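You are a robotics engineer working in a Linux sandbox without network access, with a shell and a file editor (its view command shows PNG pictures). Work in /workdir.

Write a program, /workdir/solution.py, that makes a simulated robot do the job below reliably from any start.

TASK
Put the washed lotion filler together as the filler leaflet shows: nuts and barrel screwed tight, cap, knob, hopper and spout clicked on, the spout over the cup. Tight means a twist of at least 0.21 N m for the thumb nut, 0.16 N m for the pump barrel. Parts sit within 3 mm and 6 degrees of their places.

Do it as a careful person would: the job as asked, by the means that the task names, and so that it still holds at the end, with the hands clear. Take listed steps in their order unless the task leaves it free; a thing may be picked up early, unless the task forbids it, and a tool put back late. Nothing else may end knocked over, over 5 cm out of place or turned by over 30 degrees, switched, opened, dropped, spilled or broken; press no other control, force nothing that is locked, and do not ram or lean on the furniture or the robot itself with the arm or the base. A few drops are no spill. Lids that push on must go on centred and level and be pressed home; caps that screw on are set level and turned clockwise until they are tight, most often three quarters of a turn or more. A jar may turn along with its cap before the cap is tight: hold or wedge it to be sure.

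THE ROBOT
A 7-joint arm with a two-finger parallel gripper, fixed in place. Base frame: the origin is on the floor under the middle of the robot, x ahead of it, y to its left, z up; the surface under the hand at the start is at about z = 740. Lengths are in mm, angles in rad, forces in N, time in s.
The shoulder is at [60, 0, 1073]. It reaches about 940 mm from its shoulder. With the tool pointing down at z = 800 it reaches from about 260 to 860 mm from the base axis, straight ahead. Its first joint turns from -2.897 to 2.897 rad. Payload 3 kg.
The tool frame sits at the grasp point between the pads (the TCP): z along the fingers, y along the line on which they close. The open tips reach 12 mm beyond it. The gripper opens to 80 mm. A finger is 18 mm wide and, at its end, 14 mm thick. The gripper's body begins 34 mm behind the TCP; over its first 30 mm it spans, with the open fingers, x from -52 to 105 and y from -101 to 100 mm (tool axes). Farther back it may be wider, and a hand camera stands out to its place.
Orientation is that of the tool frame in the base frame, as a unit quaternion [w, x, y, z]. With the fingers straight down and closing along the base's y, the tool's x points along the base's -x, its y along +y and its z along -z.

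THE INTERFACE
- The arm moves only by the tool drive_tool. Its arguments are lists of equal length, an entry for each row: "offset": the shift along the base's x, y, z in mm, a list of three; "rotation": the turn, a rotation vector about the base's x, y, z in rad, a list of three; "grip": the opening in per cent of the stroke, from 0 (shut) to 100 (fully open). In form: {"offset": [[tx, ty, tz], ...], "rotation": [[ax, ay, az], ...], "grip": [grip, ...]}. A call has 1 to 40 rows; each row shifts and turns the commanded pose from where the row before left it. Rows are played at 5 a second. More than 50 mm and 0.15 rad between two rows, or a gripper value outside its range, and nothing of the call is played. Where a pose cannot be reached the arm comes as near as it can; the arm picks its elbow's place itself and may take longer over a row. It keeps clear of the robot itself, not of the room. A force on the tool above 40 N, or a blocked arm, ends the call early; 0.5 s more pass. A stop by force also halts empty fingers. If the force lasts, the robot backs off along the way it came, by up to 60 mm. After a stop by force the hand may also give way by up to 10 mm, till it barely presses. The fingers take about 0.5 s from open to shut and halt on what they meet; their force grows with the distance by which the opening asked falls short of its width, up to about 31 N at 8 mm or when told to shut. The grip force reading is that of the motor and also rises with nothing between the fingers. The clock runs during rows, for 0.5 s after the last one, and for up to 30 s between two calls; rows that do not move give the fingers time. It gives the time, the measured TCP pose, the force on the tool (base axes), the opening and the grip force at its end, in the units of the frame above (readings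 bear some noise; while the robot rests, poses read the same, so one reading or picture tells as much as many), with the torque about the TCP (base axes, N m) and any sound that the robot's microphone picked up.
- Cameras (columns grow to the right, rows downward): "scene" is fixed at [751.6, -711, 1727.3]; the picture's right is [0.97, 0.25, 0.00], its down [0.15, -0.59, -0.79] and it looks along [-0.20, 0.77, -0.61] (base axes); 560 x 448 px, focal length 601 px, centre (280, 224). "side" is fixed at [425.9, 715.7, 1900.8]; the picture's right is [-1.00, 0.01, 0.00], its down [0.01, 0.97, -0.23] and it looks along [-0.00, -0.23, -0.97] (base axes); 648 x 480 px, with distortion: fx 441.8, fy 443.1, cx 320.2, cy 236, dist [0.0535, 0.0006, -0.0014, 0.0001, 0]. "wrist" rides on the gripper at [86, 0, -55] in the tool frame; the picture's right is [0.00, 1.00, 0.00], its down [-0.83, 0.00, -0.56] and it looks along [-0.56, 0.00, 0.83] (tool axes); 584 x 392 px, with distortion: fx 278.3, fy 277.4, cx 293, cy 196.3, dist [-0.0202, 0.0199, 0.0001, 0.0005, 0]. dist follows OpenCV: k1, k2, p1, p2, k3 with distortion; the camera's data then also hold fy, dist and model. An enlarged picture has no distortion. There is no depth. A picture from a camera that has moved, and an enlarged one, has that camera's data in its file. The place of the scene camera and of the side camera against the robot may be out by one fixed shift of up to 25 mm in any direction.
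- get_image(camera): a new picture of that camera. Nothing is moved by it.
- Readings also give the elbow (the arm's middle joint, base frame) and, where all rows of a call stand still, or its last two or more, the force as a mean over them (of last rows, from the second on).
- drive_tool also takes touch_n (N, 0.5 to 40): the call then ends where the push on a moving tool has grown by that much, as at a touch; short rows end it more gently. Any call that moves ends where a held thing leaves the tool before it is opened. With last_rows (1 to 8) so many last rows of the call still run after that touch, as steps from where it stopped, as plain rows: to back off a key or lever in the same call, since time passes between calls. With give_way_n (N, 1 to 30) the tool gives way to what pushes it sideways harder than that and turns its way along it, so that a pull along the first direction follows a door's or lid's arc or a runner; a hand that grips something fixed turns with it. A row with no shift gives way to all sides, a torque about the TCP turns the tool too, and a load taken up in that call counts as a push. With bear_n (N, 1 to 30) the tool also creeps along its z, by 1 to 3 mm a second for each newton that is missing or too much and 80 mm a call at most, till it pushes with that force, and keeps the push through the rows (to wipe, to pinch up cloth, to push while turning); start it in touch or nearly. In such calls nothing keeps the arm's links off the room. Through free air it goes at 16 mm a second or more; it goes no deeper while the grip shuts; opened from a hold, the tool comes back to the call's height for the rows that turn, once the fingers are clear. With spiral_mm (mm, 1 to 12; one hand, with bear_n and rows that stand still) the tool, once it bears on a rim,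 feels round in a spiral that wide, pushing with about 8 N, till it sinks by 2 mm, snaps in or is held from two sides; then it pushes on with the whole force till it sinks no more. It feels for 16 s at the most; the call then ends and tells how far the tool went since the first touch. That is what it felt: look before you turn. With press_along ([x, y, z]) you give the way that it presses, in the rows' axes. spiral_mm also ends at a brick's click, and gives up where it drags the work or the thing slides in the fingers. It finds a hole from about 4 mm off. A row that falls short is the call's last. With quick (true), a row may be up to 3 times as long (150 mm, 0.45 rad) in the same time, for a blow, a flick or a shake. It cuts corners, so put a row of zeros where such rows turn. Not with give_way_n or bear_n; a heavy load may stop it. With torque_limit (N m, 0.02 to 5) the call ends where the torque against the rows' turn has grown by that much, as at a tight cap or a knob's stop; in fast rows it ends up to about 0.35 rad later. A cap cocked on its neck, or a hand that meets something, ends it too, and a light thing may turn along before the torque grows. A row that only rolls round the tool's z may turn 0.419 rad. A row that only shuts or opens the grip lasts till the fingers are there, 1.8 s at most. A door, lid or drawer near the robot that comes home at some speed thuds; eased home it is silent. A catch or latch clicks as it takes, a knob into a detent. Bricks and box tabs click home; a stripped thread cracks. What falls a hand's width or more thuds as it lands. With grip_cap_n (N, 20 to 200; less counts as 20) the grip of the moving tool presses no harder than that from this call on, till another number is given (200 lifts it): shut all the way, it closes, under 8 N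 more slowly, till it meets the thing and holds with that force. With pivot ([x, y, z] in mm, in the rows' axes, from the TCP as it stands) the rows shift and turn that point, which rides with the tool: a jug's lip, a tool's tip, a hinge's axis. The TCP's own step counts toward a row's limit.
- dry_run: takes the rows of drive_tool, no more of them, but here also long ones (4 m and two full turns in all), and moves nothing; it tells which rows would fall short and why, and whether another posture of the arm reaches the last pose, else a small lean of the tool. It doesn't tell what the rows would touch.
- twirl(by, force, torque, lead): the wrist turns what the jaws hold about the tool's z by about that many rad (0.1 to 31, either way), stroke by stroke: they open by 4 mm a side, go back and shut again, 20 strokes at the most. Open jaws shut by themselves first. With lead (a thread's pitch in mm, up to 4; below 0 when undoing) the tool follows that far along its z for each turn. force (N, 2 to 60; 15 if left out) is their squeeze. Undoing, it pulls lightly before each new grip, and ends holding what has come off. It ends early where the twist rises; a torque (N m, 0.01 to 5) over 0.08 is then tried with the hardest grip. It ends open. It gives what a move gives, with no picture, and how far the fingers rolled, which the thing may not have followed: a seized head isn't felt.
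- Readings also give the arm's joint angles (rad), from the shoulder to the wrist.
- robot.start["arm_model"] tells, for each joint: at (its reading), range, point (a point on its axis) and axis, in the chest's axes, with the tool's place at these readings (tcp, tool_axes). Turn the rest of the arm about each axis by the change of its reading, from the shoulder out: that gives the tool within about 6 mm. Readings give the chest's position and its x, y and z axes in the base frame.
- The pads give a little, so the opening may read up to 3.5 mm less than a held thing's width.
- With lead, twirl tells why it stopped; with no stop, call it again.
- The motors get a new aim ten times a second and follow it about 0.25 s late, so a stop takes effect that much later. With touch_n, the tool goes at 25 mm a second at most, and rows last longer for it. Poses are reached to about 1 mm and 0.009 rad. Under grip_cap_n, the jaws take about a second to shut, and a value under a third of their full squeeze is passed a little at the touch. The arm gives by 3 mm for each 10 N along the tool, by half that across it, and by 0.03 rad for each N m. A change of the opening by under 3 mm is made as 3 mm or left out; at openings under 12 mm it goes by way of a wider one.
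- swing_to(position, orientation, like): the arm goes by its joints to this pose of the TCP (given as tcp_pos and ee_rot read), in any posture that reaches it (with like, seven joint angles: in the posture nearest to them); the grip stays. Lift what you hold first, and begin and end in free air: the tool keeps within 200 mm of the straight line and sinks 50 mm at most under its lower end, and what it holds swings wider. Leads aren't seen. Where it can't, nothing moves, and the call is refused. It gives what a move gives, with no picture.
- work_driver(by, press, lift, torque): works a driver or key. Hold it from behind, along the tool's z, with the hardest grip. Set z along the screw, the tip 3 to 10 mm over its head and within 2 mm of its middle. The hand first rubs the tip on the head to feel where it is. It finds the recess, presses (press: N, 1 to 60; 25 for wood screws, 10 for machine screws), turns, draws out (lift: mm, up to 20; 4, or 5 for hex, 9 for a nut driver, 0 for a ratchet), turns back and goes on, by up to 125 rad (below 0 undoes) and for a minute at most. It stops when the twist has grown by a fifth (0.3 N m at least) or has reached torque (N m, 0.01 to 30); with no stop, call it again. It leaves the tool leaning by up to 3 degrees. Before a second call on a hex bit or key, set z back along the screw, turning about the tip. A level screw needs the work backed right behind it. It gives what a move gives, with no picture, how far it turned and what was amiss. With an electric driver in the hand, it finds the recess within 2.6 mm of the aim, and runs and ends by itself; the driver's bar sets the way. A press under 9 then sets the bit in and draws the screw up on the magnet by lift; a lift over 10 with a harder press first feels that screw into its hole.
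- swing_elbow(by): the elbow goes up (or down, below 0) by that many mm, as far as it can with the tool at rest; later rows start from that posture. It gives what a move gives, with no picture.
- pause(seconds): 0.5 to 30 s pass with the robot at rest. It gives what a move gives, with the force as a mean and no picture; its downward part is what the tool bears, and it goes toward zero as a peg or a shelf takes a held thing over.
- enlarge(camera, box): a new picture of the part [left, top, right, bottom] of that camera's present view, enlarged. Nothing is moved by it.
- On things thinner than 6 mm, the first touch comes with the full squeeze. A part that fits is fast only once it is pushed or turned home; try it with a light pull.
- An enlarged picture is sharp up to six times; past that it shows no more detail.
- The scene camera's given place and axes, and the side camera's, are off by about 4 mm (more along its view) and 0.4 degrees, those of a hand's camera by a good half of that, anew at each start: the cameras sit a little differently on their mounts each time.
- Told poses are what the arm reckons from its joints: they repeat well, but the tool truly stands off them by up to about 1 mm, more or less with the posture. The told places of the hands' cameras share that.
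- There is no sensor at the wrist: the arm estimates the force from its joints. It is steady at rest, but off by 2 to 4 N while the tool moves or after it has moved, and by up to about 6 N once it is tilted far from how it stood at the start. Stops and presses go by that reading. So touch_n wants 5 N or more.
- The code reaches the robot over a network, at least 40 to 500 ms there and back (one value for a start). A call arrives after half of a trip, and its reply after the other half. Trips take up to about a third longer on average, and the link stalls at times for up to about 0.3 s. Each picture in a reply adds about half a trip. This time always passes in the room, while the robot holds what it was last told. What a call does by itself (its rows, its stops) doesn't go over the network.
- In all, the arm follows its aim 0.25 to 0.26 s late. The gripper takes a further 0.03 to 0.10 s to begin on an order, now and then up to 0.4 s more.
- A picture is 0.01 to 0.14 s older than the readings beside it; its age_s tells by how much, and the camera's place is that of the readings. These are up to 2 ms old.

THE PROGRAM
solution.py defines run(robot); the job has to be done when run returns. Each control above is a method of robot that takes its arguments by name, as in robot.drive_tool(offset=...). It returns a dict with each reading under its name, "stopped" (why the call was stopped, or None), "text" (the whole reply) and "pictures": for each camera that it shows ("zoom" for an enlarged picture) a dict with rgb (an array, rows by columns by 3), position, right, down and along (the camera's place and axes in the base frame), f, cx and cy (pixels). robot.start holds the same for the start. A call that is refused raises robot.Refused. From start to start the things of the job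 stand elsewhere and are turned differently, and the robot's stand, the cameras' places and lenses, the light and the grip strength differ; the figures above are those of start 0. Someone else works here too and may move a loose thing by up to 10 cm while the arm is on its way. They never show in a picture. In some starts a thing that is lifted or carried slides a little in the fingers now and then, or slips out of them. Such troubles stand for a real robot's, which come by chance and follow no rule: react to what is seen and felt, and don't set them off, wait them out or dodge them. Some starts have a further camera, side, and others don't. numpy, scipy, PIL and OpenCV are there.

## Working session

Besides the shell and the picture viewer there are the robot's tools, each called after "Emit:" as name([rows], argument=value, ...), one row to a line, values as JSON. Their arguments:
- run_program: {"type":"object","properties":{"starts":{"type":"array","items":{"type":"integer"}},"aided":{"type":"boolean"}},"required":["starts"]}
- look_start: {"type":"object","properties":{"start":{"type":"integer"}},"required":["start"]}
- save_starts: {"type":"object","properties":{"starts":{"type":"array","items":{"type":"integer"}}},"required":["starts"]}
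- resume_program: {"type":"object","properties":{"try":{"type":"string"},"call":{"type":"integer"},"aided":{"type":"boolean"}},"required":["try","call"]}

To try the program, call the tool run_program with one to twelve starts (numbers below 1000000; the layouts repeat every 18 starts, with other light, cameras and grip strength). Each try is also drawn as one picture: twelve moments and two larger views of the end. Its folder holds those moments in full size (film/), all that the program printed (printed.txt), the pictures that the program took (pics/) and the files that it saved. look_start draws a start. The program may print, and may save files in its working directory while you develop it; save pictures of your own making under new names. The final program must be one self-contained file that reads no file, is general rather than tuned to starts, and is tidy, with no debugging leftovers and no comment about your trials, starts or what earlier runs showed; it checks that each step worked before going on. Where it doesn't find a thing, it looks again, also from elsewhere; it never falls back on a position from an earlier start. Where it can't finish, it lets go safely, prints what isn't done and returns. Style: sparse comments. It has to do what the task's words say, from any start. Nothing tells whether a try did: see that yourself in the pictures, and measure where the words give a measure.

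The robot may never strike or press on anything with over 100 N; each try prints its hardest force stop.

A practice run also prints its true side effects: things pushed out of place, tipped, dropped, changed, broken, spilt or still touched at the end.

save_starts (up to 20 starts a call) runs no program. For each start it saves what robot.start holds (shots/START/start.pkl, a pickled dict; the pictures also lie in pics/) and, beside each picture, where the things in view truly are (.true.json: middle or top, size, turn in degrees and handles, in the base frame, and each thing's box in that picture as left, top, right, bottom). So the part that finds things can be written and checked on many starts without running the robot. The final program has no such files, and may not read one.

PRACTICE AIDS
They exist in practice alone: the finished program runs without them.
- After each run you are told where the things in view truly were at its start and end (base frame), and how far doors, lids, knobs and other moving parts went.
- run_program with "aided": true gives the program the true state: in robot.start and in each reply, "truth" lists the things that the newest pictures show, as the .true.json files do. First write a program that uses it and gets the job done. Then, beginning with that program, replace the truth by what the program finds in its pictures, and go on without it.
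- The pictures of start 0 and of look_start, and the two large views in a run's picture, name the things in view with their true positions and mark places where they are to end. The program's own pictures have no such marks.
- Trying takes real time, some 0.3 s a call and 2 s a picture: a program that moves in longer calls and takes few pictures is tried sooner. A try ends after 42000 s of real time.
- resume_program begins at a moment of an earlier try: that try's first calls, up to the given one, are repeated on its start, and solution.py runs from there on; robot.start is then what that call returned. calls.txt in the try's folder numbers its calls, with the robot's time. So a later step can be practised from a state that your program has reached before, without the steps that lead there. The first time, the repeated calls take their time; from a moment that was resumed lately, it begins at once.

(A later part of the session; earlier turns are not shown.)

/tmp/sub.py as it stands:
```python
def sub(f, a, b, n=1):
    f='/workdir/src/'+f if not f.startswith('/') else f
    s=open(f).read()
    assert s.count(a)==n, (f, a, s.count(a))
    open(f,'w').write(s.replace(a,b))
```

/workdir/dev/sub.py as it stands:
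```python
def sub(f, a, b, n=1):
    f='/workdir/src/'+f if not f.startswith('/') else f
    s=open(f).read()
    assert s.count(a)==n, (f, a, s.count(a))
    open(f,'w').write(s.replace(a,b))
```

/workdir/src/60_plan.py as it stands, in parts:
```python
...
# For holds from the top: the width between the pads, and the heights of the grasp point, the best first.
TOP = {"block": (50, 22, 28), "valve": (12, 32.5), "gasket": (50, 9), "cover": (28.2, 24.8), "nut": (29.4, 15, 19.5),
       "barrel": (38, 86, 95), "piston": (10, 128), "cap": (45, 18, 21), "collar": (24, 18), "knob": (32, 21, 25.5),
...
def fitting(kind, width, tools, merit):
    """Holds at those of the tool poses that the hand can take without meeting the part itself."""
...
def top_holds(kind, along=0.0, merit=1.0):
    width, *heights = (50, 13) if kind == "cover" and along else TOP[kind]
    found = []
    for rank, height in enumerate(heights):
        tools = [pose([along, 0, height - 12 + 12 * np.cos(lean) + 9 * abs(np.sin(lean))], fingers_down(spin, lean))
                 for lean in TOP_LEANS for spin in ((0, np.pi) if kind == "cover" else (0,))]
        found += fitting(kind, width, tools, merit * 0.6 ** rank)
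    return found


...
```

```bash
cd /workdir; cat src/70_work.py
```

```text
# ---------------------------------------------------------------- handling

PARTS = ("base", "tray 1", "tray 2", "cover", "gasket", "block", "lid", "knob", "hopper", "barrel", "piston", "cap",
         "valve 1", "valve 2", "nut 1", "nut 2", "spout", "collar", "cup")
AROUND = np.vstack([np.eye(3), -np.eye(3)])


class Worker:
    def __init__(self, robot):
        self.arm, self.scene = Arm(robot), Scene()
        self.planner = Planner(self.arm, self.scene)
        self.held = self.grasp = self.grip = self.origin = None

    @property
    def load(self):
        return (shape_of(self.held), self.grip) if self.held else None

    # ------------------------------------------------------------ moving

    def holding(self):
        if self.held and self.arm.opening < self.grasp.hold.width - 5:
            self.scene.last[self.held], self.held = self.arm.tool @ self.grip, None
        return bool(self.held)

    def check_grip(self):
        name = self.held
        if name and not self.holding():
            raise Failed(f"the {name} slipped out of the fingers")

    def move(self, path, speed=160.0, **options):
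        stopped = len(path) and self.arm.follow(path, speed, **options)
        self.check_grip()
        if stopped:
            raise Failed(f"the arm stopped on its way: {stopped}")

    def travel(self, goal, opening=None):
        """Up, across and gently down. The fingers open or shut only on the way across."""
        arm = self.arm
        opening = arm.asked if opening is None else opening
        self.planner.shunned.append(goal)
        up, over, down = self.planner.route(goal, max(opening, arm.opening), self.load)
        self.move(up, rest=0)
        arm.asked = opening
        self.move(over)
        self.move(down, 25.0, touch_n=15)
        if 3 < np.linalg.norm(arm.miss(goal)[0]) < 10:
            arm.aim = pose(arm.tool[:3, 3], arm.aim[:3, :3])
            self.move([goal], 25.0, touch_n=15)
        shift, turn = arm.miss(goal)
        log('travel', goal[:3, 3], 'tops', over[[0, -1], 2, 3].round(), 'miss', np.linalg.norm([shift, turn], axis=1) * [1, 100], 'astray', round(arm.astray))  #dev
        if np.linalg.norm(shift) > 6 or np.linalg.norm(turn) > 0.05:
            raise Failed("the arm did not get where it was to go")
        self.planner.shunned.pop()

    def stand_clear(self):
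        """Raise the empty hand well above the parts, and bring the elbow back up."""
        arm = self.arm
        azimuth = bearing(arm.tool[:3, 3])
        self.travel(pose(heading(azimuth) * 560 + EZ * (TABLE + 340), fingers_down(azimuth)))
        posture = arm.chain.solve(arm.tool[None])[0][0]
        if np.abs(posture - arm.joints).max() > 0.15:
            arm.call("swing_to", position=arm.reading["tcp_pos"], orientation=arm.reading["ee_rot"], like=posture.tolist())

    # ------------------------------------------------------------ looking

    def picture(self, points, margin=8.0):
        view = self.arm.picture((points[:, None] + margin * AROUND).reshape(-1, 3))
        view.loads = [self.load] if self.held else []
        return view

    def station(self, azimuth):
        self.travel(pose(heading(azimuth) * 660 + EZ * (TABLE + 360), fingers_down(azimuth + np.pi / 2, -0.6)), 80)

    def calibrate(self):
        arm = self.arm
        for azimuth in (0.4, 0.0, 0.8):
            self.station(azimuth)
            views = []
            for opening in (80, 55, 30):
                arm.grip(opening)
                views.append(arm.picture(apply(arm.tool, pad_shape(opening + 16).edges[:, None, :3] + 8 * AROUND).reshape(-1, 3)))
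            score = calibrate(arm.mount, views)
            log('calibrated', (inv(arm.told) @ arm.mount)[:3, 3], f'{score:.2f}')  #dev
            if score > 0.5:
                return
            arm.mount[:] = arm.told
        raise Failed("the camera does not see the finger pads")

    def survey(self, shift=0.0):
        """Look over the whole table from above; tells where each loose part may be that is not where it was."""
        scene, views = self.scene, []
        azimuths = np.radians(np.linspace(-45, 100, 12) + shift)
        for azimuth in azimuths[::1 if bearing(self.arm.tool[:3, 3]) < azimuths.mean() else -1]:
            self.station(azimuth)
            views.append(self.arm.picture(box=np.tile(self.arm.lens.size, 2) * [0.175, 0.175, 0.825, 0.825]))
        if scene.built and scene.follow_base(views) < 0.5:
            apart = Scene()
            apart.find(["base"], views)
            scene.move_base(apart.places.get("base", scene.places["base"]))
        stray = []
        for name in PARTS:
            if name not in scene.places:
                stray.append(name)
            elif name not in scene.built and not (name == "base" and scene.built):
                fit = scene.locate(name, scene.places[name], views)
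                scene.places[name] = fit.T
                stray += [name] * int(fit.score < 0.65)
                log('  tray', show(fit.T), f'{fit.score:.2f}') if 'tray' in name else 0  #dev
        leads = scene.find(stray, views)
        if "rack" in scene.places:
            scene.follow_trays()
        log('survey: stray', stray if len(stray) < 9 else len(stray), 'missing', [n for n in stray if n not in scene.places], *[f'{n} {show(scene.places[n])}' for n in stray if n in scene.places and len(stray) < 9])  #dev
        return leads

    def look_round(self, name):
        """Views of a part from up to three sides, with the fingers higher than it could stand."""
        points, views = self.scene.cloud([name]), []
        foot = np.r_[points[:, :2].mean(axis=0), points[:, 2].min()]
        tall = min(np.ptp(shape_of(name).skin, axis=0).max(), 135)
        for yaws in np.split(bearing(foot) - self.arm.chain.range[6].mean() + np.linspace(-2.3, 2.3, 12), 3):
            tools = [backed(pose(foot, fingers_down(yaw, lean)), tall + back)
                     for back in (45, 100, 160) for lean in (0, 0.3, -0.3) for yaw in yaws]
            merit = self.planner.merits(tools, 80, [name], watch=points[::7], need=12) * np.repeat([1, 0.7, 0.5], 12)
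            if merit.any():
                self.travel(tools[int(np.argmax(merit))], 80)
                views.append(self.picture(points, 60 if name in STRIPS else 25))
        return views

    def examine(self, name, leads):
        """Find out from close by at which of the leads a part is and how it lies; gives the views that show it."""
        scene, best, shown, tried = self.scene, Fit(None, 0.58, 0.0), [], [np.zeros(3)]
        for T in leads:
            middle = apply(T, shape_of(name).middle)
            if best.score < 0.72 and len(tried) < 6 and np.linalg.norm(np.array(tried) - middle, axis=1).min() > 10:
                tried.append(middle)
                scene.places[name] = T
                scene.last.setdefault(name, T)
                views = self.look_round(name)
                fit = scene.identify(name, T, views)
                log('  examine', name, T[:3, 3], len(views), 'views:', show(fit.T), f'score {fit.score:.2f} seen {fit.seen:.2f}'); record('fit', name, fit.T, views); tell(kind_of(name))  #dev
                if fit.score > best.score:
                    best, shown = fit, views
        scene.places.pop(name, None)
        if shown:
            scene.places[name] = best.T
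        return shown

    def sight(self, name, views):
        """Fit a loose part again from close by."""
        old = self.scene.places[name]
        fit = self.scene.locate(name, old, views, sag=1.5)
        T = fit.T
        if SYMMETRY[kind_of(name)] > 2 and T[:3, 2] @ old[:3, 2] > 0:
            T = pose(T[:3, 3], rot(swing(old[:3, 2], T[:3, 2])) @ old[:3, :3])
        log('  sight', name, show(T), 'moved', T[:3, 3] - old[:3, 3], f'score {fit.score:.2f} seen {fit.seen:.2f}'); record('fit', name, T, views)  #dev
        if judge(shape_of(name), T, views[-1:], self.scene.others(name, "rails")).score < 0.55:
            raise Failed(f"the {name} is not where it was")
        self.scene.places[name] = T
        change = inv(old) @ T
        return np.linalg.norm(change[:3, 3]) < 8 and np.linalg.norm(rotvec(change[:3, :3])) < 0.2

    def weigh_up(self):
        """Measure how the held part sits in the fingers, where it may have slid."""
        shape = shape_of(self.held)
        view = self.picture(apply(self.arm.tool @ self.grip, shape.skin), 12)
        view.loads, tool = [], view.tool

        def fit_from(slide, tip, slack):
            T = shifted(turned(tool @ self.grip, tool[:3, 1] * tip, tool[:3, 3]), -EZ * slide)
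            return fit_shape(shape, T, [view], slack, reach=(5, 3, 1.5, 0.8, 0.5), axes=tool[:3, :3], centre=tool[:3, 3])

        roll = 0.05 if self.held in ("spout", "cover") else 0.01
        fit = fit_from(0, 0, (2, 1, 1, roll, 0.04, roll))
        starts = itertools.product((0, 3, 6, 10, 15), (0, -0.12, 0.12, -0.3, 0.3) if fit.score < 0.8 else (0,))
        others = [fit_from(slide, tip, (3, 1, 3, 2 * roll, 0.1, 2 * roll)) for slide, tip in starts]
        fit = max([fit] + [other for other in others if other.score > fit.score + 0.035], key=lambda fit: fit.score)
        change = inv(tool) @ fit.T @ inv(self.grip)
        log('  in hand', self.held, change[:3, 3], rotvec(change[:3, :3]) * 100, f'score {fit.score:.2f} seen {fit.seen:.2f}'); record('hand', self.held, fit.T, [view])  #dev
        if fit.score < 0.45:
            raise Failed(f"the {self.held} does not sit in the fingers as it should")
        self.grip = inv(tool) @ fit.T

    def aim_at(self, site, spin):
        """Hold the part beside its seat so that the camera sees where it enters, and measure the target there."""
        arm, scene, target = self.arm, self.scene, site.target
        shape, T, wide = shape_of(target), scene.places[target], self.held in STRIPS
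        entries = apply(site.at(scene, site.rise), [(x, 0, 0) for x in ((-STUD_X, STUD_X) if wide else (0,))])
        radius = 14 if wide else min(shape_of(self.held).skin[:, 0].max(), 27) + 6
        tool = site.at(scene, site.rise) @ spin @ inv(self.grip)
        ways = [heading(bearing(tool[:3, 1]) + k * np.pi / 4) for k in range(8)]
        asides = [0 * EX] + [r * way for r in (38, 72, 110) + (150, 190) * wide for way in ways]
        offsets = np.array([d + z * EZ for d in asides for z in (20, 50)])
        merit = self.planner.merits([shifted(tool, d) for d in offsets], arm.opening, rises=(30, 60, 90, 120), load=self.load, need=8)
        for k in np.flatnonzero(merit):
            view = arm.preview(shifted(tool, offsets[k]))
            view.loads = [self.load]
            trace = Trace(view, shape, T, scene.others(target, *FIXTURES))
            near = np.linalg.norm(apply(T, trace.points)[:, None] - entries, axis=2) < radius + 6
            merit[k] = merit[k] ** 0.3 * (np.sqrt(trace.weight @ near).sum() + 0.01) / (1 + np.linalg.norm(offsets[k]) / 300)
            merit[k] *= min(0.1 + 3 * trace.weight.sum() / trace.total, 1) ** wide
        if not merit.any():
            raise Failed(f"there is no room to look at the {target}")
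        first = offsets[np.argmax(merit)]
        second = offsets[np.argmax(merit * np.minimum(np.linalg.norm(offsets - first, axis=1), 90))]
        views = []
        for offset in (first, second):
            self.travel(shifted(tool, offset))
            views.append(self.picture(entries, radius + 12))

        def measure():
            slack, others = (2, 2, 1, 0, 0, 0.01 * wide), scene.others(target, *FIXTURES)
            return fit_shape(shape, scene.places[target], views, slack, others, hop=2.5)

        fit = measure()
        if fit.score < 0.75:
            scene.follow_base(views)
            fit = measure()
        log('  target', target, first.round(), second.round(), 'moved', fit.T[:3, 3] - T[:3, 3], f'yaw {np.degrees(bearing(fit.T[:3, 0])):.2f} score {fit.score:.2f} seen {fit.seen:.2f}'); record('fit', target, fit.T, views)  #dev
        if fit.score < 0.58:
            raise Failed(f"the {target} is not where it was")
        scene.places[target] = fit.T

    # ------------------------------------------------------------ taking and leaving

    def take(self, name, grasp):
        """Grip a loose part; tells False if it lies so differently that the hold has to be chosen anew."""
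        arm, scene, hold = self.arm, self.scene, grasp.hold
        views, merit = [], self.planner.regrade(name, grasp)
        for back in (75, 34):
            near = backed(scene.places[name] @ grasp.spin @ hold.T, back)
            self.move([near], 25.0, touch_n=12) if views else self.travel(near, grasp.opening)
            views.append(self.picture(scene.cloud([name])))
            if not self.sight(name, views) or self.planner.regrade(name, grasp) < 0.35 * merit:
                log('!! replan', name, f'{merit:.2f} -> {self.planner.regrade(name, grasp):.2f}')  #dev
                self.move([backed(arm.aim, 75 - back)])
                return False
        T = scene.places[name] @ grasp.spin
        tool = T @ hold.T
        way = tool[:3, 2]
        arm.trim(backed(tool, 28), way, tool[:3, 1] if name in STRIPS else way)
        left = np.clip(arm.miss(tool)[0] @ way, 24, 32)
        touched = arm.lower(np.clip(28, left - 1, left + 0.5), 10, way)
        if np.linalg.norm(arm.miss(tool)[0]) > (3 if touched else 4.5):
            trouble = f"the fingers met something beside the {name}"
            arm.unload()
        else:
            arm.grip(0)
            off = apply(inv(arm.tool), tool[:3, 3])
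            log('  gripped', name, arm.opening, arm.reading['grasp_force'], 'off', off, arm.force)  #dev
            if -4.5 < arm.opening - hold.width < 2:
                self.held, self.grasp, self.grip = name, grasp, shifted(inv(hold.T), off * [1, 0, 1])
                self.origin = scene.places.pop(name) @ grasp.spin, grasp
                return True
            trouble = f"the fingers shut to {arm.opening:.0f} mm on the {name}"
            arm.grip(grasp.opening)
        self.planner.shunned += [tool, turned(tool, way * np.pi)]
        self.move([backed(tool, 75)], 60.0)
        raise Failed(trouble)

    def let_go(self):
        arm = self.arm
        arm.unload()
        self.scene.places[self.held] = arm.tool @ self.grip
        self.held = None
        arm.grip(self.grasp.opening)
        self.move([backed(arm.aim, 75)], 60.0)

    def put_back(self):
        """Put the held part down by feel, the same side up as it was taken: at a free spot, or else where it was."""
        with contextlib.suppress(Failed):
            self.weigh_up()
        place, self.grasp = self.origin
        tool, skin = place @ inv(self.grip), apply(place, shape_of(self.held).skin)
        foot = np.r_[skin[:, :2].mean(axis=0), skin[:, 2].min()]
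        spots = self.scene.free_spots(self.held, np.linalg.norm((skin - foot)[:, :2], axis=1).max() + 8)
        tools = [shifted(turned(tool, EZ * k * np.pi / 6, foot), spot - foot + EZ * 10) for spot in spots for k in range(12)]
        merit = self.planner.merits(tools, self.grasp.opening, rises=(40,), backs=(35, 75), load=self.load, need=6)
        tool = tools[int(np.argmax(merit))] if merit.any() else tool
        self.travel(shifted(tool, EZ * 35))
        self.arm.trim(shifted(tool, EZ * 25))
        self.put_down_here()

    def put_down_here(self):
        self.arm.lower(apply(self.arm.tool @ self.grip, shape_of(self.held).skin)[:, 2].min() - TABLE + 3, 7, step=2.5)
        self.let_go()

    def sink(self, site, spin, allowed):
        """Lower the held part into a site by feel; tells whether it got there, but for the gap allowed."""
        arm = self.arm

        def gap():
            self.check_grip()
            return (arm.tool @ self.grip)[2, 3] - site.at(self.scene, site.rest)[2, 3]

        tool = site.at(self.scene, site.rise + 4) @ spin @ inv(self.grip)
        arm.trim(tool, idle=unit(tool[:3, 1] * [1, 1, 0]) if self.held in STRIPS else EZ)
        for attempt, touch in enumerate((7, 12, 12, 12, 12)):
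            before = gap()
            if attempt > 1 and site.target:
                arm.rows([], rest=3, bear_n=9, spiral_mm=3)
                arm.aim = arm.tool
            if not arm.lower(gap() - 4 * (not site.fall), touch, step=2.5 if self.held == "cover" else 5) and not site.fall:
                arm.lower(gap() + 3, touch, step=1.5)
            log(f'  sink gap {gap():.2f}', 'off', (arm.tool @ self.grip)[:2, 3] - site.at(self.scene)[:2, 3], arm.force)  #dev
            if gap() < (allowed if attempt else 1.6):
                return True
            if attempt > 1 and gap() > before - 3:
                break
        arm.unload()
        self.move([shifted(arm.aim, EZ * (site.rise - site.rest - gap() + 15))], 40.0)
        return False

    def set_down(self, site, grasp):
        """Bring the held part to rest in a site, still in the fingers."""
        for allowed in (1.6, 1.6, np.clip(site.rise - site.rest - 4, 1.6, 6)):
            self.weigh_up()
            if site.target:
                self.aim_at(site, grasp.spin)
            self.travel(site.at(self.scene, site.rise + 20) @ grasp.spin @ inv(self.grip))
            self.weigh_up()
            if self.sink(site, grasp.spin, allowed):
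                self.grasp = grasp
                return
        raise Failed(f"the {self.held} does not go in")

    def drag(self, name, closer):
        """Pull a strip by one end, either closer or into the open; tells whether that could be tried."""
        arm, T = self.arm, self.scene.places[name]
        end = -np.sign(T[:3, 0] @ T[:3, 3])
        shift = unit(T[:3, 0] * [1, 1, 0]) * end * 70 if closer else self.scene.way_out(name) * 35
        options = [(hold, spin) for along in (60, -60, 85, -85, 100, -100) for hold in top_holds(name, along)
                   for spin in spins_of(name, T) if (spin @ hold.T)[0, 3] * end > 0 or not closer]
        merit, opened = self.planner.rate([T @ spin @ hold.T for hold, spin in options], [hold.openings for hold, _ in options],
                                          [name], backs=(35, 75))
        best = np.argmax(merit * [hold.merit for hold, _ in options])
        if merit[best] and self.take(name, Grasp(*options[best], opened[best])):
            self.move([shifted(arm.aim, EZ * 14)], 20.0)
            self.move([shifted(arm.aim, shift)], 25.0, touch_n=14)
            arm.lower(17, 7, step=1.5)
            self.let_go()
        return bool(merit[best])

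    # ------------------------------------------------------------ fastening

    def press(self, most):
        """Push down bit by bit until a snap is heard or that force is reached."""
        arm = self.arm
        clicks = arm.clicks
        arm.rows([], rest=3)
        start, top, force = arm.force, arm.tool[2, 3], np.zeros(3)
        inward = -unit(arm.tool[:3, 3] * [1, 1, 0])
        for _ in range(24):
            if arm.clicks > clicks or force[2] > most or top - arm.tool[2, 3] > 4:
                break
            stopped = arm.rows([-1.2 * EZ + 0.28 * force * [1, 1, 0] + 0.36 * inward * (force[2] > 1.5)], rest=2)
            force = arm.force - start
            if stopped:
                break
        log(f'  pressed {top - arm.tool[2, 3]:.1f}', force, 'snap' * (arm.clicks > clicks))  #dev
        arm.unload()

    def push_home(self, name, seat, height, opening):
        """Press a part down with the fingertips, if there is room for that."""
        arm, place = self.arm, seat.at(self.scene)
        point, yaws = apply(place, EZ * height), bearing(place[:3, 0]) + np.arange(48) * np.pi / 24
        tools = [pose(point - R @ [9 * np.sign(lean), 0, 12], R) for lean in (0, -0.7, 0.7, -0.85, 0.85, -1, 1)
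                 for R in (fingers_down(yaw, lean) for yaw in yaws)]
        own = apply(place, shape_of(name).skin)
        own = own[own[:, 2] > point[2] + 8]
        tools = [shifted(tool, EZ * 4) for tool in tools if HAND_BOXES.distance(apply(inv(tool), own)) > 4
                 and finger_boxes(opening).distance(apply(inv(tool), own)) > 0.7]
        merit = self.planner.merits(tools, opening, [name], seat.target, rises=(8,), backs=(30, 60))
        if not merit.any():
            return
        if name == "spout":
            # Fingers that stand askew to the tube swivel it.
            merit *= 1e-4 + (np.array(tools)[:, :3, 1] @ place[:3, 0]) ** 26
        tool = tools[int(np.argmax(merit))]
        self.travel(backed(tool, 60), opening)
        self.move([shifted(tool, EZ * 6)], 25.0, touch_n=12)
        arm.trim(shifted(tool, EZ * 2))
        clicks = arm.clicks
        arm.lower(10, 6, step=1.5)
        log(f'  tips touch {arm.tool[2, 3] - tool[2, 3] + 4:.1f}', tool[:3, 2])  #dev
        if arm.clicks == clicks:
            self.press(32)
        arm.unload()
        self.move([shifted(arm.aim, EZ * 5), backed(shifted(arm.aim, EZ * 5), 60)], 60.0)
        if arm.clicks == clicks:
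            self.planner.shunned.append(tool)

    def screw(self, name, seat, pitch, torque, turns=None):
        """Turn a part in strokes, within the widest sector that has room, until it is tight or by so many turns.

        Tells how high it should then stand over its seat.
        """
        arm, hold = self.arm, holds(kind_of(name))[0]
        opening, bottom = hold.width + 16, seat.at(self.scene)[:3, 3]
        height = self.scene.places[name][2, 3] - bottom[2]
        centre = bottom + EZ * (height + hold.T[2, 3])
        yaws = bearing(bottom) - arm.chain.range[6].mean() - np.arange(-2.4, 2.41, 0.1)
        tools = [pose(centre, fingers_down(yaw)) for yaw in yaws]
        free = self.planner.merits(tools, opening + 4, [name], seat.target, rises=(-height,), backs=(40,)) > 0.25
        runs = [list(run) for good, run in itertools.groupby(range(len(yaws)), free.__getitem__) if good]
        sector = max(runs, key=len, default=[])
        if len(sector) < 7:
            raise Failed(f"there is no room to turn the {name}")
        spare = max(len(sector) - 19, 2) // 2
        first, stroke = tools[sector[spare]], yaws[sector[spare]] - yaws[sector[-1 - spare]]
        log('  sector', len(sector), 'stroke', round(stroke, 2))  #dev
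        self.travel(backed(first, 45), opening)
        arm.trim(backed(first, 28))
        if arm.lower(28, 10):
            raise Failed(f"the fingers met something beside the {name}")
        done = 0.0
        while done < (turns or seat.rest / pitch + 2.5):
            q0 = arm.joints[6]  #dev
            stopped = arm.call("twirl", by=stroke, force=15, torque=torque, lead=pitch)
            done += float(arm.reading.get("fingers rolled", 0.0)) / (2 * np.pi)
            log(f'  twirl rolled {done * 2 * np.pi:.1f} dq7 {arm.joints[6] - q0:.2f}', arm.tool[:3, 3] - centre, arm.reading.get('strokes'))  #dev
            if stopped:
                break
            arm.asked = opening
            self.move([shifted(first, -EZ * min(done * pitch, height + 0.5))])
        arm.asked = opening
        self.move([backed(arm.tool, 75)], 60.0)
        if stopped and "twist" in stopped:
            return 0.0
        if stopped or not turns:
            raise Failed(f"the {name} did not come tight: {stopped}")
        return max(height - (done - 0.8) * pitch, 0.0)
```

```bash
cd /workdir; cat src/80_job.py; cat dev/build.py dev/drop.py dev/job.py
```

```text
# ---------------------------------------------------------------- the job

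class Step:
    """A step of the leaflet.

    A thread is its pitch, the twist to reach and, for a part that is only started, the number of turns.
    A push is the height and the opening to press at.
    """

    def __init__(self, name, target, offset, rise, rest=0.0, fall=False, thread=None, push=None, click=False):
        self.name, self.thread, self.push, self.click = name, thread, push, click
        self.seat = Site(pose(offset), target, rise, rest, fall, press=bool(push) and not fall)
        self.loose = rest if thread else 0.0


STEPS = [
    Step("block", "base", (0, ROW_Y, PLATE), 65),
    Step("valve 1", "block", (-PORT_X, 0, 12), 16),
    Step("valve 2", "block", (PORT_X, 0, 12), 16),
    Step("gasket", "base", (0, ROW_Y, 39), 37, 7, fall=True),
    Step("cover", "base", (0, ROW_Y, 43.1), 33),
    # The first nut holds its end of the cover down while the second one is tightened.
    Step("nut 1", "base", (-STUD_X, ROW_Y, 53.4), 22, 7.2, thread=(1.25, 0.3, 2.5)),
    Step("nut 2", "base", (STUD_X, ROW_Y, 53.4), 22, 7.2, thread=(1.25, 0.3)),
    Step("nut 1", "base", (-STUD_X, ROW_Y, 53.4), 22, 7.2, thread=(1.25, 0.3)),
    Step("barrel", "cover", (0, 0, 10.4), 12.5, 6, thread=(3.0, 0.25)),
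    Step("piston", "barrel", (0, 0, 11.6), 84),
    Step("cap", "piston", (0, 0, 71), 64, 16, fall=True, push=(18, 16), click=True),
    Step("collar", "piston", (0, 0, 89), 46),
    Step("knob", "piston", (0, 0, 120.8), 14.5, 1.2, push=(27, 0), click=True),
    Step("cup", "base", (*RING, PLATE), 6),
    Step("spout", "cover", (PORT_X, 0, 10.4), 16.5, 1.3, push=(33, 12), click=True),
    Step("hopper", "cover", (-PORT_X, 0, 10.4), 12.5, 1.3, push=(110, 44), click=True),
    Step("lid", "hopper", (0, 0, 103), 7.5, push=(30, 0)),
]
# Each new survey looks from places that are shifted by so many degrees.
SHIFTS = (0, 6, -6, 3, -3, 0, 5, -5, 2)


class Job(Worker):
    clicks_due = 0

    def get_ready(self):
        self.calibrate()
        for shift in SHIFTS[:3]:
            self.survey(shift)
            missing = [name for name in PARTS if name not in self.scene.places]
            if not missing:
                return self.scene.furnish()
        raise Failed(f"not to be seen: {', '.join(missing)}")

    def carry(self, name, first, site, last):
        """Take a part to a site and leave it in the fingers there; tells False if it has to be planned anew."""
        if not self.take(name, first):
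            return False
        self.move([shifted(self.arm.aim, EZ * 35)], 40.0)
        self.set_down(site, last)
        return True

    def make_room(self, name, sites):
        """Put aside one loose part that is in the hand's way at one of the sites; tells whether there was one."""
        movable = [step.name for step in STEPS if step.name in self.scene.places and step.name not in self.scene.built]
        for site in sites:
            for other in self.planner.obstacles(name, site, [part for part in movable if part not in STRIPS]):
                merit, move = self.planner.next_move(other, None)
                if merit > 0.02:
                    if self.carry(other, *move):
                        self.let_go()
                    return True
        return False

    def bring(self, step):
        """Take the part to its seat, by way of other places where it needs a new hold."""
        name, arm = step.name, self.arm
        for _ in range(9):
            if name not in self.scene.places:
                raise Failed(f"the {name} is not to be seen")
            if arm.astray > 15:
                self.stand_clear()
            merit, move = self.planner.next_move(name, step.seat)
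            if merit < 0.04 and self.make_room(name, [Site(self.scene.places[name]), step.seat]):
                continue
            far = np.linalg.norm(self.scene.places[name][:2, 3]) > 780
            if name in STRIPS and merit < (0.08 if far else 0.02) and self.drag(name, far):
                continue
            if not move:
                raise Failed(f"there is no hold on the {name}")
            if self.carry(name, *move):
                _, site, grasp = move
                if site is not step.seat:
                    self.let_go()
                    if site.to_go < np.inf:
                        self.examine(name, [shape_of(name).rested(self.scene.places[name], TRAY)])
                    continue
                if site.press and grasp.hold.can_press and (arm.clicks < self.clicks_due or not step.click):
                    self.press(27 if step.click else 12)
                return self.let_go()
        raise Failed(f"the {name} cannot be brought to its seat")

    def confirm(self, step, height, views=None):
        """Count the part as built in if it is seen to sit at that height over its seat; tells whether it is."""
        name, scene, shape = step.name, self.scene, shape_of(step.name)
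        views = views or [self.picture(apply(step.seat.at(scene, height), shape.skin))]
        droop, most = (0.05, 0.12) if name == "spout" else (0.04, (0.05, 0.022)) if name in STRIPS else (0.01, 0.08)
        for doubtful in (False, True):
            if doubtful:
                scene.follow_base(views)
            seat = step.seat.at(scene, height)
            fit = fit_shape(shape, seat, views, (1, 1, 2, droop, droop, 0.03), scene.others(name, *FIXTURES),
                            centre=seat[:3, 3], hop=2.0 * doubtful)
            off = inv(seat) @ fit.T
            turn = rotvec(off[:3, :3])
            log('  confirm', name, off[:3, 3], np.degrees(turn), f'score {fit.score:.2f} seen {fit.seen:.2f}'); record('fit', name, fit.T, views); tell(kind_of(name))  #dev
            miss = np.linalg.norm(off[:3, 3])
            if fit.score > 0.5 and miss < (3.5 if doubtful else 2.2) and np.linalg.norm(turn[:2] / most) < 1 and abs(turn[2]) < 0.065:
                scene.build_in(name, step.seat, height)
                scene.places[name][:2, 3] = fit.T[:2, 3]
                return True
        return False

    def click_home(self, step, pops):
        """Press the part until it clicks; after a pop, also the earlier ones that may have come loose."""
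        for done in [step, step] + STEPS[:STEPS.index(step)][::-1]:
            if done.push and self.arm.clicks < self.clicks_due and (done is step or self.arm.pops > pops):
                self.push_home(done.name, done.seat, *done.push)

    def install(self, step):
        name, scene, pops, height = step.name, self.scene, self.arm.pops, 0.0
        if name not in scene.built:
            self.bring(step)
            if not self.confirm(step, step.loose):
                raise Failed(f"the {name} does not sit in its place")
        if step.thread:
            height = self.screw(name, step.seat, *step.thread)
            scene.build_in(name, step.seat, height)
        elif self.arm.clicks < self.clicks_due:
            self.click_home(step, pops)
        else:
            return
        if not self.confirm(step, height) or (step.click and self.arm.clicks < self.clicks_due):
            if step.click:
                del scene.built[name]
            raise Failed(f"the {name} is not home")

    def recover(self, step, shift):
        """Put down what is in the fingers, look the table over again, and see how the parts in doubt lie."""
        name, scene = step.name, self.scene
        self.arm.unload()
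        if self.holding():
            self.put_back()
        self.stand_clear()
        leads = self.survey(shift)
        own = leads.pop(name, [scene.places.get(name)])
        for other, poses in leads.items():
            if other not in ("base", *FIXTURES):
                self.examine(other, poses)
        if name not in scene.built:
            seat, last = step.seat.at(scene, step.loose), scene.last.get(name, *own[:1])
            seats = [seat] if np.linalg.norm((last - seat)[:2, 3]) < 100 else []
            views = self.examine(name, own[:1] + seats + own[1:3] + [shape_of(name).rested(last, scene.floor(last[:3, 3]))])
            if views and np.linalg.norm((scene.places[name] - seat)[:3, 3]) < 4:
                self.confirm(step, step.loose, views)

    def carry_out(self, step):
        self.clicks_due = self.arm.clicks + step.click
        for shift in (None, *SHIFTS):
            try:
                if shift is not None:
                    self.recover(step, shift)
                return self.install(step)
            except TROUBLES as why:
                print(f"{step.name}: {why}")
                if not isinstance(why, Failed): log('!! ERROR', traceback.format_exc())  #dev
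                if ONCE: raise  #dev
        raise Failed(f"gave up on the {step.name}")

    def withdraw(self):
        """End with the fingers empty and clear of everything."""
        self.arm.unload()
        for action in (self.put_back, self.put_down_here):
            with contextlib.suppress(*TROUBLES):
                if self.holding():
                    action()
        with contextlib.suppress(*TROUBLES):
            self.stand_clear()


def run(robot):
    job, left = Job(robot), list(STEPS)
    try:
        job.get_ready()
        while left:
            job.carry_out(left[0])
            left.pop(0)
    except TROUBLES as why:
        print(f"Stopped: {why}. Not done: {', '.join(dict.fromkeys(step.name for step in left))}.")
    job.withdraw()
"""python3 dev/build.py final | devfile [run=FOLDER step=NAME once=1 stop=NAME]"""
import sys,glob,pickle,base64,zlib,os,re
os.chdir('/workdir')
opt=dict(a.split('=',1) for a in sys.argv[2:])
src=[open(f).read() for f in sorted(glob.glob('src/*.py'))]
text='\n\n'.join(s.rstrip('\n')+'\n' for s in src)
if sys.argv[1]=='final':
    text=''.join(l for l in text.splitlines(True) if not l.rstrip().endswith('#dev'))
else:
    state=None
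    if 'run' in opt:
        state=pickle.load(open(f'runs/{opt["run"]}/marks.pkl','rb'))[opt['step']]
        print('resume try',opt['run'],'call',pickle.loads(zlib.decompress(state))['call'])
    text+='\n\nSTATE=%r\n'%(base64.b64encode(state) if state else None)
    text+=open('dev/harness.py').read()+f'\nONCE={int(opt.get("once",0))}; STOP={opt.get("stop")!r}\n'+open(f'dev/{sys.argv[1]}.py').read()
open('solution.py','w').write(text)
compile(text,'solution.py','exec'); print(len(text.splitlines()),'lines')
_init,_ready,_carry=Job.__init__,Job.get_ready,Job.carry_out
LABELS=[s.name+('b' if any(t.name==s.name for t in STEPS[:k]) else '') for k,s in enumerate(STEPS)]
def ready(self):
    if STATE:
        restore(self,TAP.r)
        if isinstance(self.scene.built,list): self.scene.built={s.name:(s.seat.target,s.seat.local) for s in STEPS if s.name in self.scene.built}
    else: _ready(self)
def carry(self,step):
    k=STEPS.index(step)
    if STATE and k<LABELS.index(STATE['step']): return
    mark(self,LABELS[k])
    if LABELS[k]==STOP: raise Failed('dev stop')
    _carry(self,step)
Job.get_ready,Job.carry_out=ready,carry
_run=run
def run(robot):
    global TAP
    TAP=Tap(robot)
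    try: _run(TAP)
    except Exception: log(traceback.format_exc()); raise
    finally: dump(); say('end',TAP.n,'calls',round(TAP.clock),'s, cpu',round(time.process_time()))
import random
DROPS={}; SINCE=[None,0.0]; JOB=[None]
def init(self,robot):
    _init(self,robot); JOB[0]=self
    rng=random.Random(repr(robot.start['tcp_pos'])+repr(robot.start['pictures']['wrist']['rgb'].sum())+SALT)
    DROPS.update({s.name:rng.uniform(1,32) for s in STEPS if rng.random()<SHARE.get(kind_of(s.name),SHARE['*'])}); log('drops',{k:round(v) for k,v in DROPS.items()})
Job.__init__=init
_rows=Arm.rows
def rows(self,shifts,turns=None,rest=0,**o):
    job=JOB[0]; name=job.held if job else None
    if name!=SINCE[0]: SINCE[:]=name,TAP.clock
    n=len(np.reshape(shifts,(-1,3)))
    if name in DROPS and n>2 and not o.get('bear_n') and TAP.clock+0.2*n>SINCE[1]+DROPS[name]:
        k=int(np.clip((SINCE[1]+DROPS.pop(name)-TAP.clock)/0.2,0,min(n,40)-2)); m=min(k+3,n,40)
        sh=np.reshape(np.asarray(shifts,float),(-1,3))[:m]; tu=np.zeros_like(sh) if turns is None else np.asarray(turns,float)[:m]
        wide=min(job.grasp.hold.width+7,80)/0.8
        self.call('drive_tool',offset=sh.tolist()+[[0,0,0]]*3,rotation=tu.tolist()+[[0,0,0]]*3,grip=[0]*k+[wide]*(m-k+3),**o)
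        self.call('drive_tool',offset=[[0,0,0]]*4,rotation=[[0,0,0]]*4,grip=[0]*4)
        self.aim=self.tool; log('!! DROP',name,'at',self.tool[:3,3].round(),'opening',self.opening)
        return 'the held thing left the tool'
    return _rows(self,shifts,turns,rest,**o)
Arm.rows=rows
_recover=Job.recover
def recover(self,*a):
    _recover(self,*a)
FAILS=[None]
_carry2=Job.carry_out
def carry2(self,step): FAILS.append(step.name); return _carry2(self,step)
Job.carry_out,Job.recover=carry2,recover
SALT='c'; SHARE={'block':0.6,'gasket':0.7,'cover':0.8,'*':0.0}
_init,_ready,_carry=Job.__init__,Job.get_ready,Job.carry_out
LABELS=[s.name+('b' if any(t.name==s.name for t in STEPS[:k]) else '') for k,s in enumerate(STEPS)]
def ready(self):
    if STATE:
        restore(self,TAP.r)
        if isinstance(self.scene.built,list): self.scene.built={s.name:(s.seat.target,s.seat.local) for s in STEPS if s.name in self.scene.built}
    else: _ready(self)
def carry(self,step):
    k=STEPS.index(step)
    if STATE and k<LABELS.index(STATE['step']): return
    mark(self,LABELS[k])
    if LABELS[k]==STOP: raise Failed('dev stop')
    _carry(self,step)
Job.get_ready,Job.carry_out=ready,carry
_run=run
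def run(robot):
    global TAP
    TAP=Tap(robot)
    try: _run(TAP)
    except Exception: log(traceback.format_exc()); raise
    finally: dump(); say('end',TAP.n,'calls',round(TAP.clock),'s, cpu',round(time.process_time()))
```

```bash
cd /workdir; cp -r src old/src_051; python3 - <<'E'
exec(open('/workdir/dev/sub.py').read())
sub('60_plan.py','"gasket": (50, 9)','"gasket": (50, 9, 12.3)')
sub('60_plan.py','found += fitting(kind, width, tools, merit * 0.6 ** rank)','found += fitting(kind, width, tools, merit * (0.3 if kind == "gasket" else 0.6) ** rank)')
E
cat dev/harness.py | head -80; cat dev/plantest.py; ls runs | tail -12; tail -30 runs/051_*131*/log.txt
```

```text
import pickle,base64,zlib,sys,time,json,io,traceback
np.set_printoptions(precision=2,suppress=True,linewidth=200)
STATE=pickle.loads(zlib.decompress(base64.b64decode(STATE))) if STATE else None
NAMES={'filler base':'base','valve block':'block','check valve':'valve','port cover':'cover','thumb nut':'nut','pump barrel':'barrel','barrel cap':'cap','dose collar':'collar','plunger knob':'knob','drip cup':'cup','hopper lid':'lid'}
class Tap:
    def __init__(self,robot):
        self.r=robot; self.n=STATE['call'] if STATE else 0; self.Refused=robot.Refused; self.start=dict(robot.start); self.clock=0; self.truth=robot.start.get('truth')
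        if STATE:
            for k,v in STATE['start'].items(): self.start[k]=v
    def __getattr__(self,name):
        def f(**k):
            self.n+=1
            out=getattr(self.r,name)(**k)
            self.clock=out.get('clock',self.clock)
            if 'joint angles' in out: JOINTS.append((self.n,name,out['joint angles']))
            if out.get('truth'): self.truth=out['truth']
            st=out.get('stopped') or ''
            if st and 'as much as was asked' not in st or 'heard' in out or name=='drive_tool' and set(out)-set(SKIP)-PLAIN or 'bear_n' in k:
                log('   >',name,{a:b for a,b in k.items() if a not in('offset','rotation','grip')},'|',' '.join(l for l in out['text'].split('\n') if l.split(':')[0] not in SKIP)[:420])
            return out
        return f
SKIP=('clock','tcp_pos','ee_rot','joint angles','elbow','chest position','chest axes','grasp_force','truth',"joints allow a turn about the tool's z of",'stops so far','ft_torque')
PLAIN={'stopped','text','ft_force','mean force','ft_torque','opening','pictures'}
LAG=False; VERBOSE=False; ONCE=False; TAP=None; MARKS={}; JOINTS=[]; FITS=[]; LOG=open('log.txt','w'); say=print
def log(*a): say(f'[{TAP.n} {TAP.clock:.0f}s]',*a,file=LOG,flush=True)
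def print(*a): log('!!',*a); say(f'[{TAP.n}]',*a)
def show(T):
    return f'{T[:3,3]} z{T[:3,2]*100} yaw{np.degrees(bearing(T[:3,0])):.1f}'
def record(tag,name,T,views):
    FITS.append((tag,name,T.copy(),[(v.call,v.tool,v.mount.copy(),v.opening) for v in views]))
def mark(w,step):
    s=TAP.start; lens=s['pictures']['wrist']
    keep={k:s[k] for k in('arm_model','chest position','chest axes','tcp_pos')}
    keep['pictures']={'wrist':{**lens,'rgb':np.zeros(lens['rgb'].shape,np.uint8)}}
    plain=lambda o:{k:v for k,v in vars(o).items() if k not in('arm','scene','chain','robot','reading','planner','lens','hold','grasp','origin')}
    MARKS[step]=zlib.compress(pickle.dumps(dict(call=TAP.n,step=step,start=keep,worker=plain(w),scene=plain(w.scene),arm=plain(w.arm),joints=w.arm.joints,tool=w.arm.tool)))
    log('== mark',step,f'cpu {time.process_time():.0f}'); dump()
def dump():
    pickle.dump(JOINTS,open('joints.pkl','wb'))
    pickle.dump(MARKS,open('marks.pkl','wb')); pickle.dump(FITS,open('fits.pkl','wb'))
def restore(w,robot):
    for k in('worker','scene','arm'): vars(w if k=='worker' else getattr(w,k)).update(STATE[k])
    w.arm.reading=robot.start
    if 'built' in STATE['worker']: w.scene.built=STATE['worker']['built']
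    if 'tcp_pos' not in robot.start: w.arm.rows([],rest=1)
def tell(*names):
    for t in TAP.truth or []:
        n=NAMES.get(t['name'],t['name'])
        if n in names: log('   truth',n,t['centre'],t['foot_top_z'],'yaw',t['yaw'],'tilt',t['tilt'],{k:v for k,v in t.items() if k not in('name','centre','size','yaw','tilt','foot_top_z','box')} or '')
def keep_view(view,picture):
    view.call=TAP.n
    pickle.dump(dict(f=picture['f'],cx=picture['cx'],cy=picture['cy'],png=cv2.imencode('.jpg',view.rgb,[cv2.IMWRITE_JPEG_QUALITY,97,cv2.IMWRITE_JPEG_SAMPLING_FACTOR,cv2.IMWRITE_JPEG_SAMPLING_FACTOR_444])[1],tool=view.tool,mount=view.mount.copy(),opening=view.opening),open(f'v{TAP.n:04d}.pkl','wb'))
exec(open('/workdir/dev/dv.py').read())
import time
S=pickle.load(open('/workdir/dev/scenes.pkl','rb'))
class FakeArm: astray=0; clicks=0
def setup(run):
    arm=FakeArm(); arm.chain=Chain(S[run]['start']); arm.mount=S[run]['mount']; sc=Scene(); sc.places={k:v.copy() for k,v in S[run]['places'].items()}; sc.furnish()
    return arm,sc,Planner(arm,sc)
def simulate(run,rng=None,routes=True):
    global log
    arm,sc,pl=setup(run); out=[]; t0=time.time()
    def log(tag,name,merit,where=None,hold=None):
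        if hold is None: out.append(f'{name} 0'); return
        m=float(merit[6:])
        if m>0.3 and where=='seat': return
        out.append(f'{name} {merit[6:]}'+('' if where=='seat' else ' port' if 'cover' in where else ' park')+(f' l{hold[1]}' if hold[1] else '')+(f' op{min(hold[2]):.0f}' if min(hold[2])<11 else '')+(f' x{hold[0][0]:.0f}' if abs(hold[0][0])>10 else '')+(f' tube{-hold[0][1]:.0f}' if hold[0][1]<-12 and name=='spout' else ''))
    job=Job.__new__(Job); job.arm,job.scene,job.planner=arm,sc,pl
    def goto(T,opening,load=None):
        if routes:
            try: pl.route(T,opening,load)
            except Failed: out.append('NOROUTE')
        arm.tool=T; arm.joints=arm.chain.solve(T[None])[0][0]
    moved=set()
    def carry(name,first,site,last):
        if rng is not None and name not in moved and rng.random()<0.5:
            moved.add(name); displace(sc,name,rng); return False
        T=sc.places[name]@first.spin@first.hold.T; goto(backed(T,75),first.opening); sc.places.pop(name); arm.tool=shifted(T,EZ*35)
        goto(site.at(sc,site.rise+20)@last.spin@last.hold.T,last.hold.width,(shape_of(name),inv(last.hold.T)))
        sc.places[name]=site.at(sc)@last.spin; arm.tool=backed(site.at(sc,site.rest)@last.spin@last.hold.T,75); arm.joints=arm.chain.solve(arm.tool[None])[0][0]; return True
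    job.carry=carry; job.let_go=lambda:0; job.stand_clear=lambda:0; job.press=lambda f:0
    arm.tool=pose(heading(1.)*660+EZ*1100,fingers_down(1+np.pi/2,-0.6)); arm.joints=arm.chain.solve(arm.tool[None])[0][0]
    def drag(name,far):
        T=sc.places[name]
        if np.linalg.norm(T[:2,3])<780: return False
        sc.places[name]=shifted(T,-np.sign(T[:3,0]@T[:3,3])*T[:3,0]*70); out.append(f'DRAG {np.linalg.norm(T[:2,3]):.0f}'); return True
    job.drag=drag
    for st in STEPS:
        t=time.time()
        if st.name in sc.built: continue
        try: job.bring(st)
        except Failed as e:
            out.append('FAILED '+str(e)); pickle.dump((run,st.name,sc.places),open(f'/tmp/fail_{run}_{st.name}_{int(t)%100000}.pkl','wb')); out.append(str(int(t)%100000))
        sc.build_in(st.name,st.seat,0)
        if time.time()-t>15: out.append(f'({st.name} {time.time()-t:.0f}s)')
        sc.places[st.name]=st.seat.at(sc)
    print(int(run.split('start')[1])%18,f'{time.time()-t0:.0f}s',' | '.join(out),flush=True)
def displace(sc,name,rng):
    old=sc.places.pop(name); shape=shape_of(name); P=sc.cloud(list(sc.places))
    for _ in range(200):
        T=turned(shifted(old,heading(rng.uniform(0,7))*rng.uniform(40,100)),EZ*rng.uniform(-.5,.5),apply(old,shape.middle)); skin=apply(T,shape.skin); fl=sc.floor(skin)
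        if fl.max()>TRAY or np.ptp(fl)>0 or np.linalg.norm(T[:2,3])>max(800,np.linalg.norm(old[:2,3])): continue
        T=shape.rested(T,fl[0]); skin=apply(T,shape.skin)
        if cKDTree(np.vstack([P,sc.fence])[:,:2]).query(skin[:,:2])[0].min()>8: sc.places[name]=T; return
    sc.places[name]=old
if __name__=='__main__':
    runs=[a for a in sys.argv[1:] if a in S] or list(S); opt=dict(a.split('=') for a in sys.argv[1:] if '=' in a)
    if 'half' in opt: runs=runs[int(opt['half'])::2]
    for run in runs: simulate(run,np.random.default_rng([int(opt['seed']),int(run.split('start')[1])]) if 'seed' in opt else None)
049_start146
049_start147
050_start143
050_start145
051_start126
051_start127
051_start129
051_start131
051_start132
051_start133
051_start136
051_start137
[418 809s] plan gasket merit 0.00 seat None
[418 809s] !! gasket: there is no hold on the gasket
[420 812s] travel [ 553.11   87.58 1080.  ] tops [1081. 1080.] miss [0.42 0.42] astray 2
[421 817s] travel [ 482.69 -450.12 1100.  ] tops [1080. 1100.] miss [1.33 0.59] astray 16
[423 820s] travel [ 572.62 -328.18 1100.  ] tops [1099. 1100.] miss [1.18 0.22] astray 8
[425 822s] travel [ 632.37 -188.96 1100.  ] tops [1100. 1100.] miss [1.32 0.55] astray 4
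[427 824s] travel [ 658.8   -39.77 1100.  ] tops [1099. 1100.] miss [1.51 0.23] astray 1
[429 827s] travel [ 650.51  111.51 1100.  ] tops [1100. 1100.] miss [1.53 0.37] astray 5
[431 829s] travel [ 607.94  256.92 1100.  ] tops [1100. 1100.] miss [1.65 0.16] astray 12
[433 832s] travel [ 533.34  388.78 1100.  ] tops [1100. 1100.] miss [1.2  0.59] astray 15
[435 834s] travel [ 430.62  500.16 1100.  ] tops [1099. 1100.] miss [1.33 0.45] astray 23
[437 837s] travel [ 305.22  585.19 1100.  ] tops [1100. 1100.] miss [1.12 0.54] astray 32
[439 839s] travel [ 163.73  639.37 1100.  ] tops [1099. 1100.] miss [1.59 0.5 ] astray 41
[441 841s] travel [  13.61  659.86 1100.  ] tops [1099. 1100.] miss [0.82 0.22] astray 49
[443 844s] travel [-137.22  645.58 1100.  ] tops [1100. 1100.] miss [1.05 0.29] astray 56
[444 844s]   base 0.87 -> 0.87 [ 0.11  0.09 -0.26] 0.02
[444 844s]   tray [ 551.81 -146.92  740.12] z[  0.   0. 100.] yaw90.0 0.93
[444 844s]   tray [549.39 472.92 739.93] z[  0.   0. 100.] yaw94.6 0.97
[444 844s] survey: stray [] missing []
[445 857s] travel [651.13 103.87 932.82] tops [1097.  933.] miss [0.93 0.57] astray 8
[447 863s] travel [651.13 103.87 932.82] tops [932. 933.] miss [1.62 0.21] astray 16
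[449 866s] travel [651.13 103.87 932.82] tops [932. 933.] miss [1.49 0.2 ] astray 26
[450 866s]    identify 0.00:0.82 0.00:0.82 0.00:0.82 0.00:0.82 0.00:0.82 0.00:0.37 0.00:0.37
[450 866s]   examine gasket [651.13 103.87 752.82] 3 views: [651.98 102.99 752.58] z[ -0.   0. 100.] yaw-95.0 score 0.82 seen 0.83
[450 866s]    truth gasket [653.0, 103.0, 753.0] [751.0, 755.0] yaw -95.0 tilt 0 
[451 875s] travel [ 552.93   88.71 1080.  ] tops [ 940. 1080.] miss [2.3  0.46] astray 10
[452 876s] plan gasket merit 0.00 seat None
[452 876s] !! gasket: there is no hold on the gasket
[452 876s] !! Stopped: gave up on the gasket. Not done: gasket, cover, nut 1, nut 2, barrel, piston, cap, collar, knob, cup, spout, hopper, lid.
[454 880s] travel [ 552.65   90.44 1080.  ] tops [1079. 1080.] miss [0.49 0.45] astray 2
```

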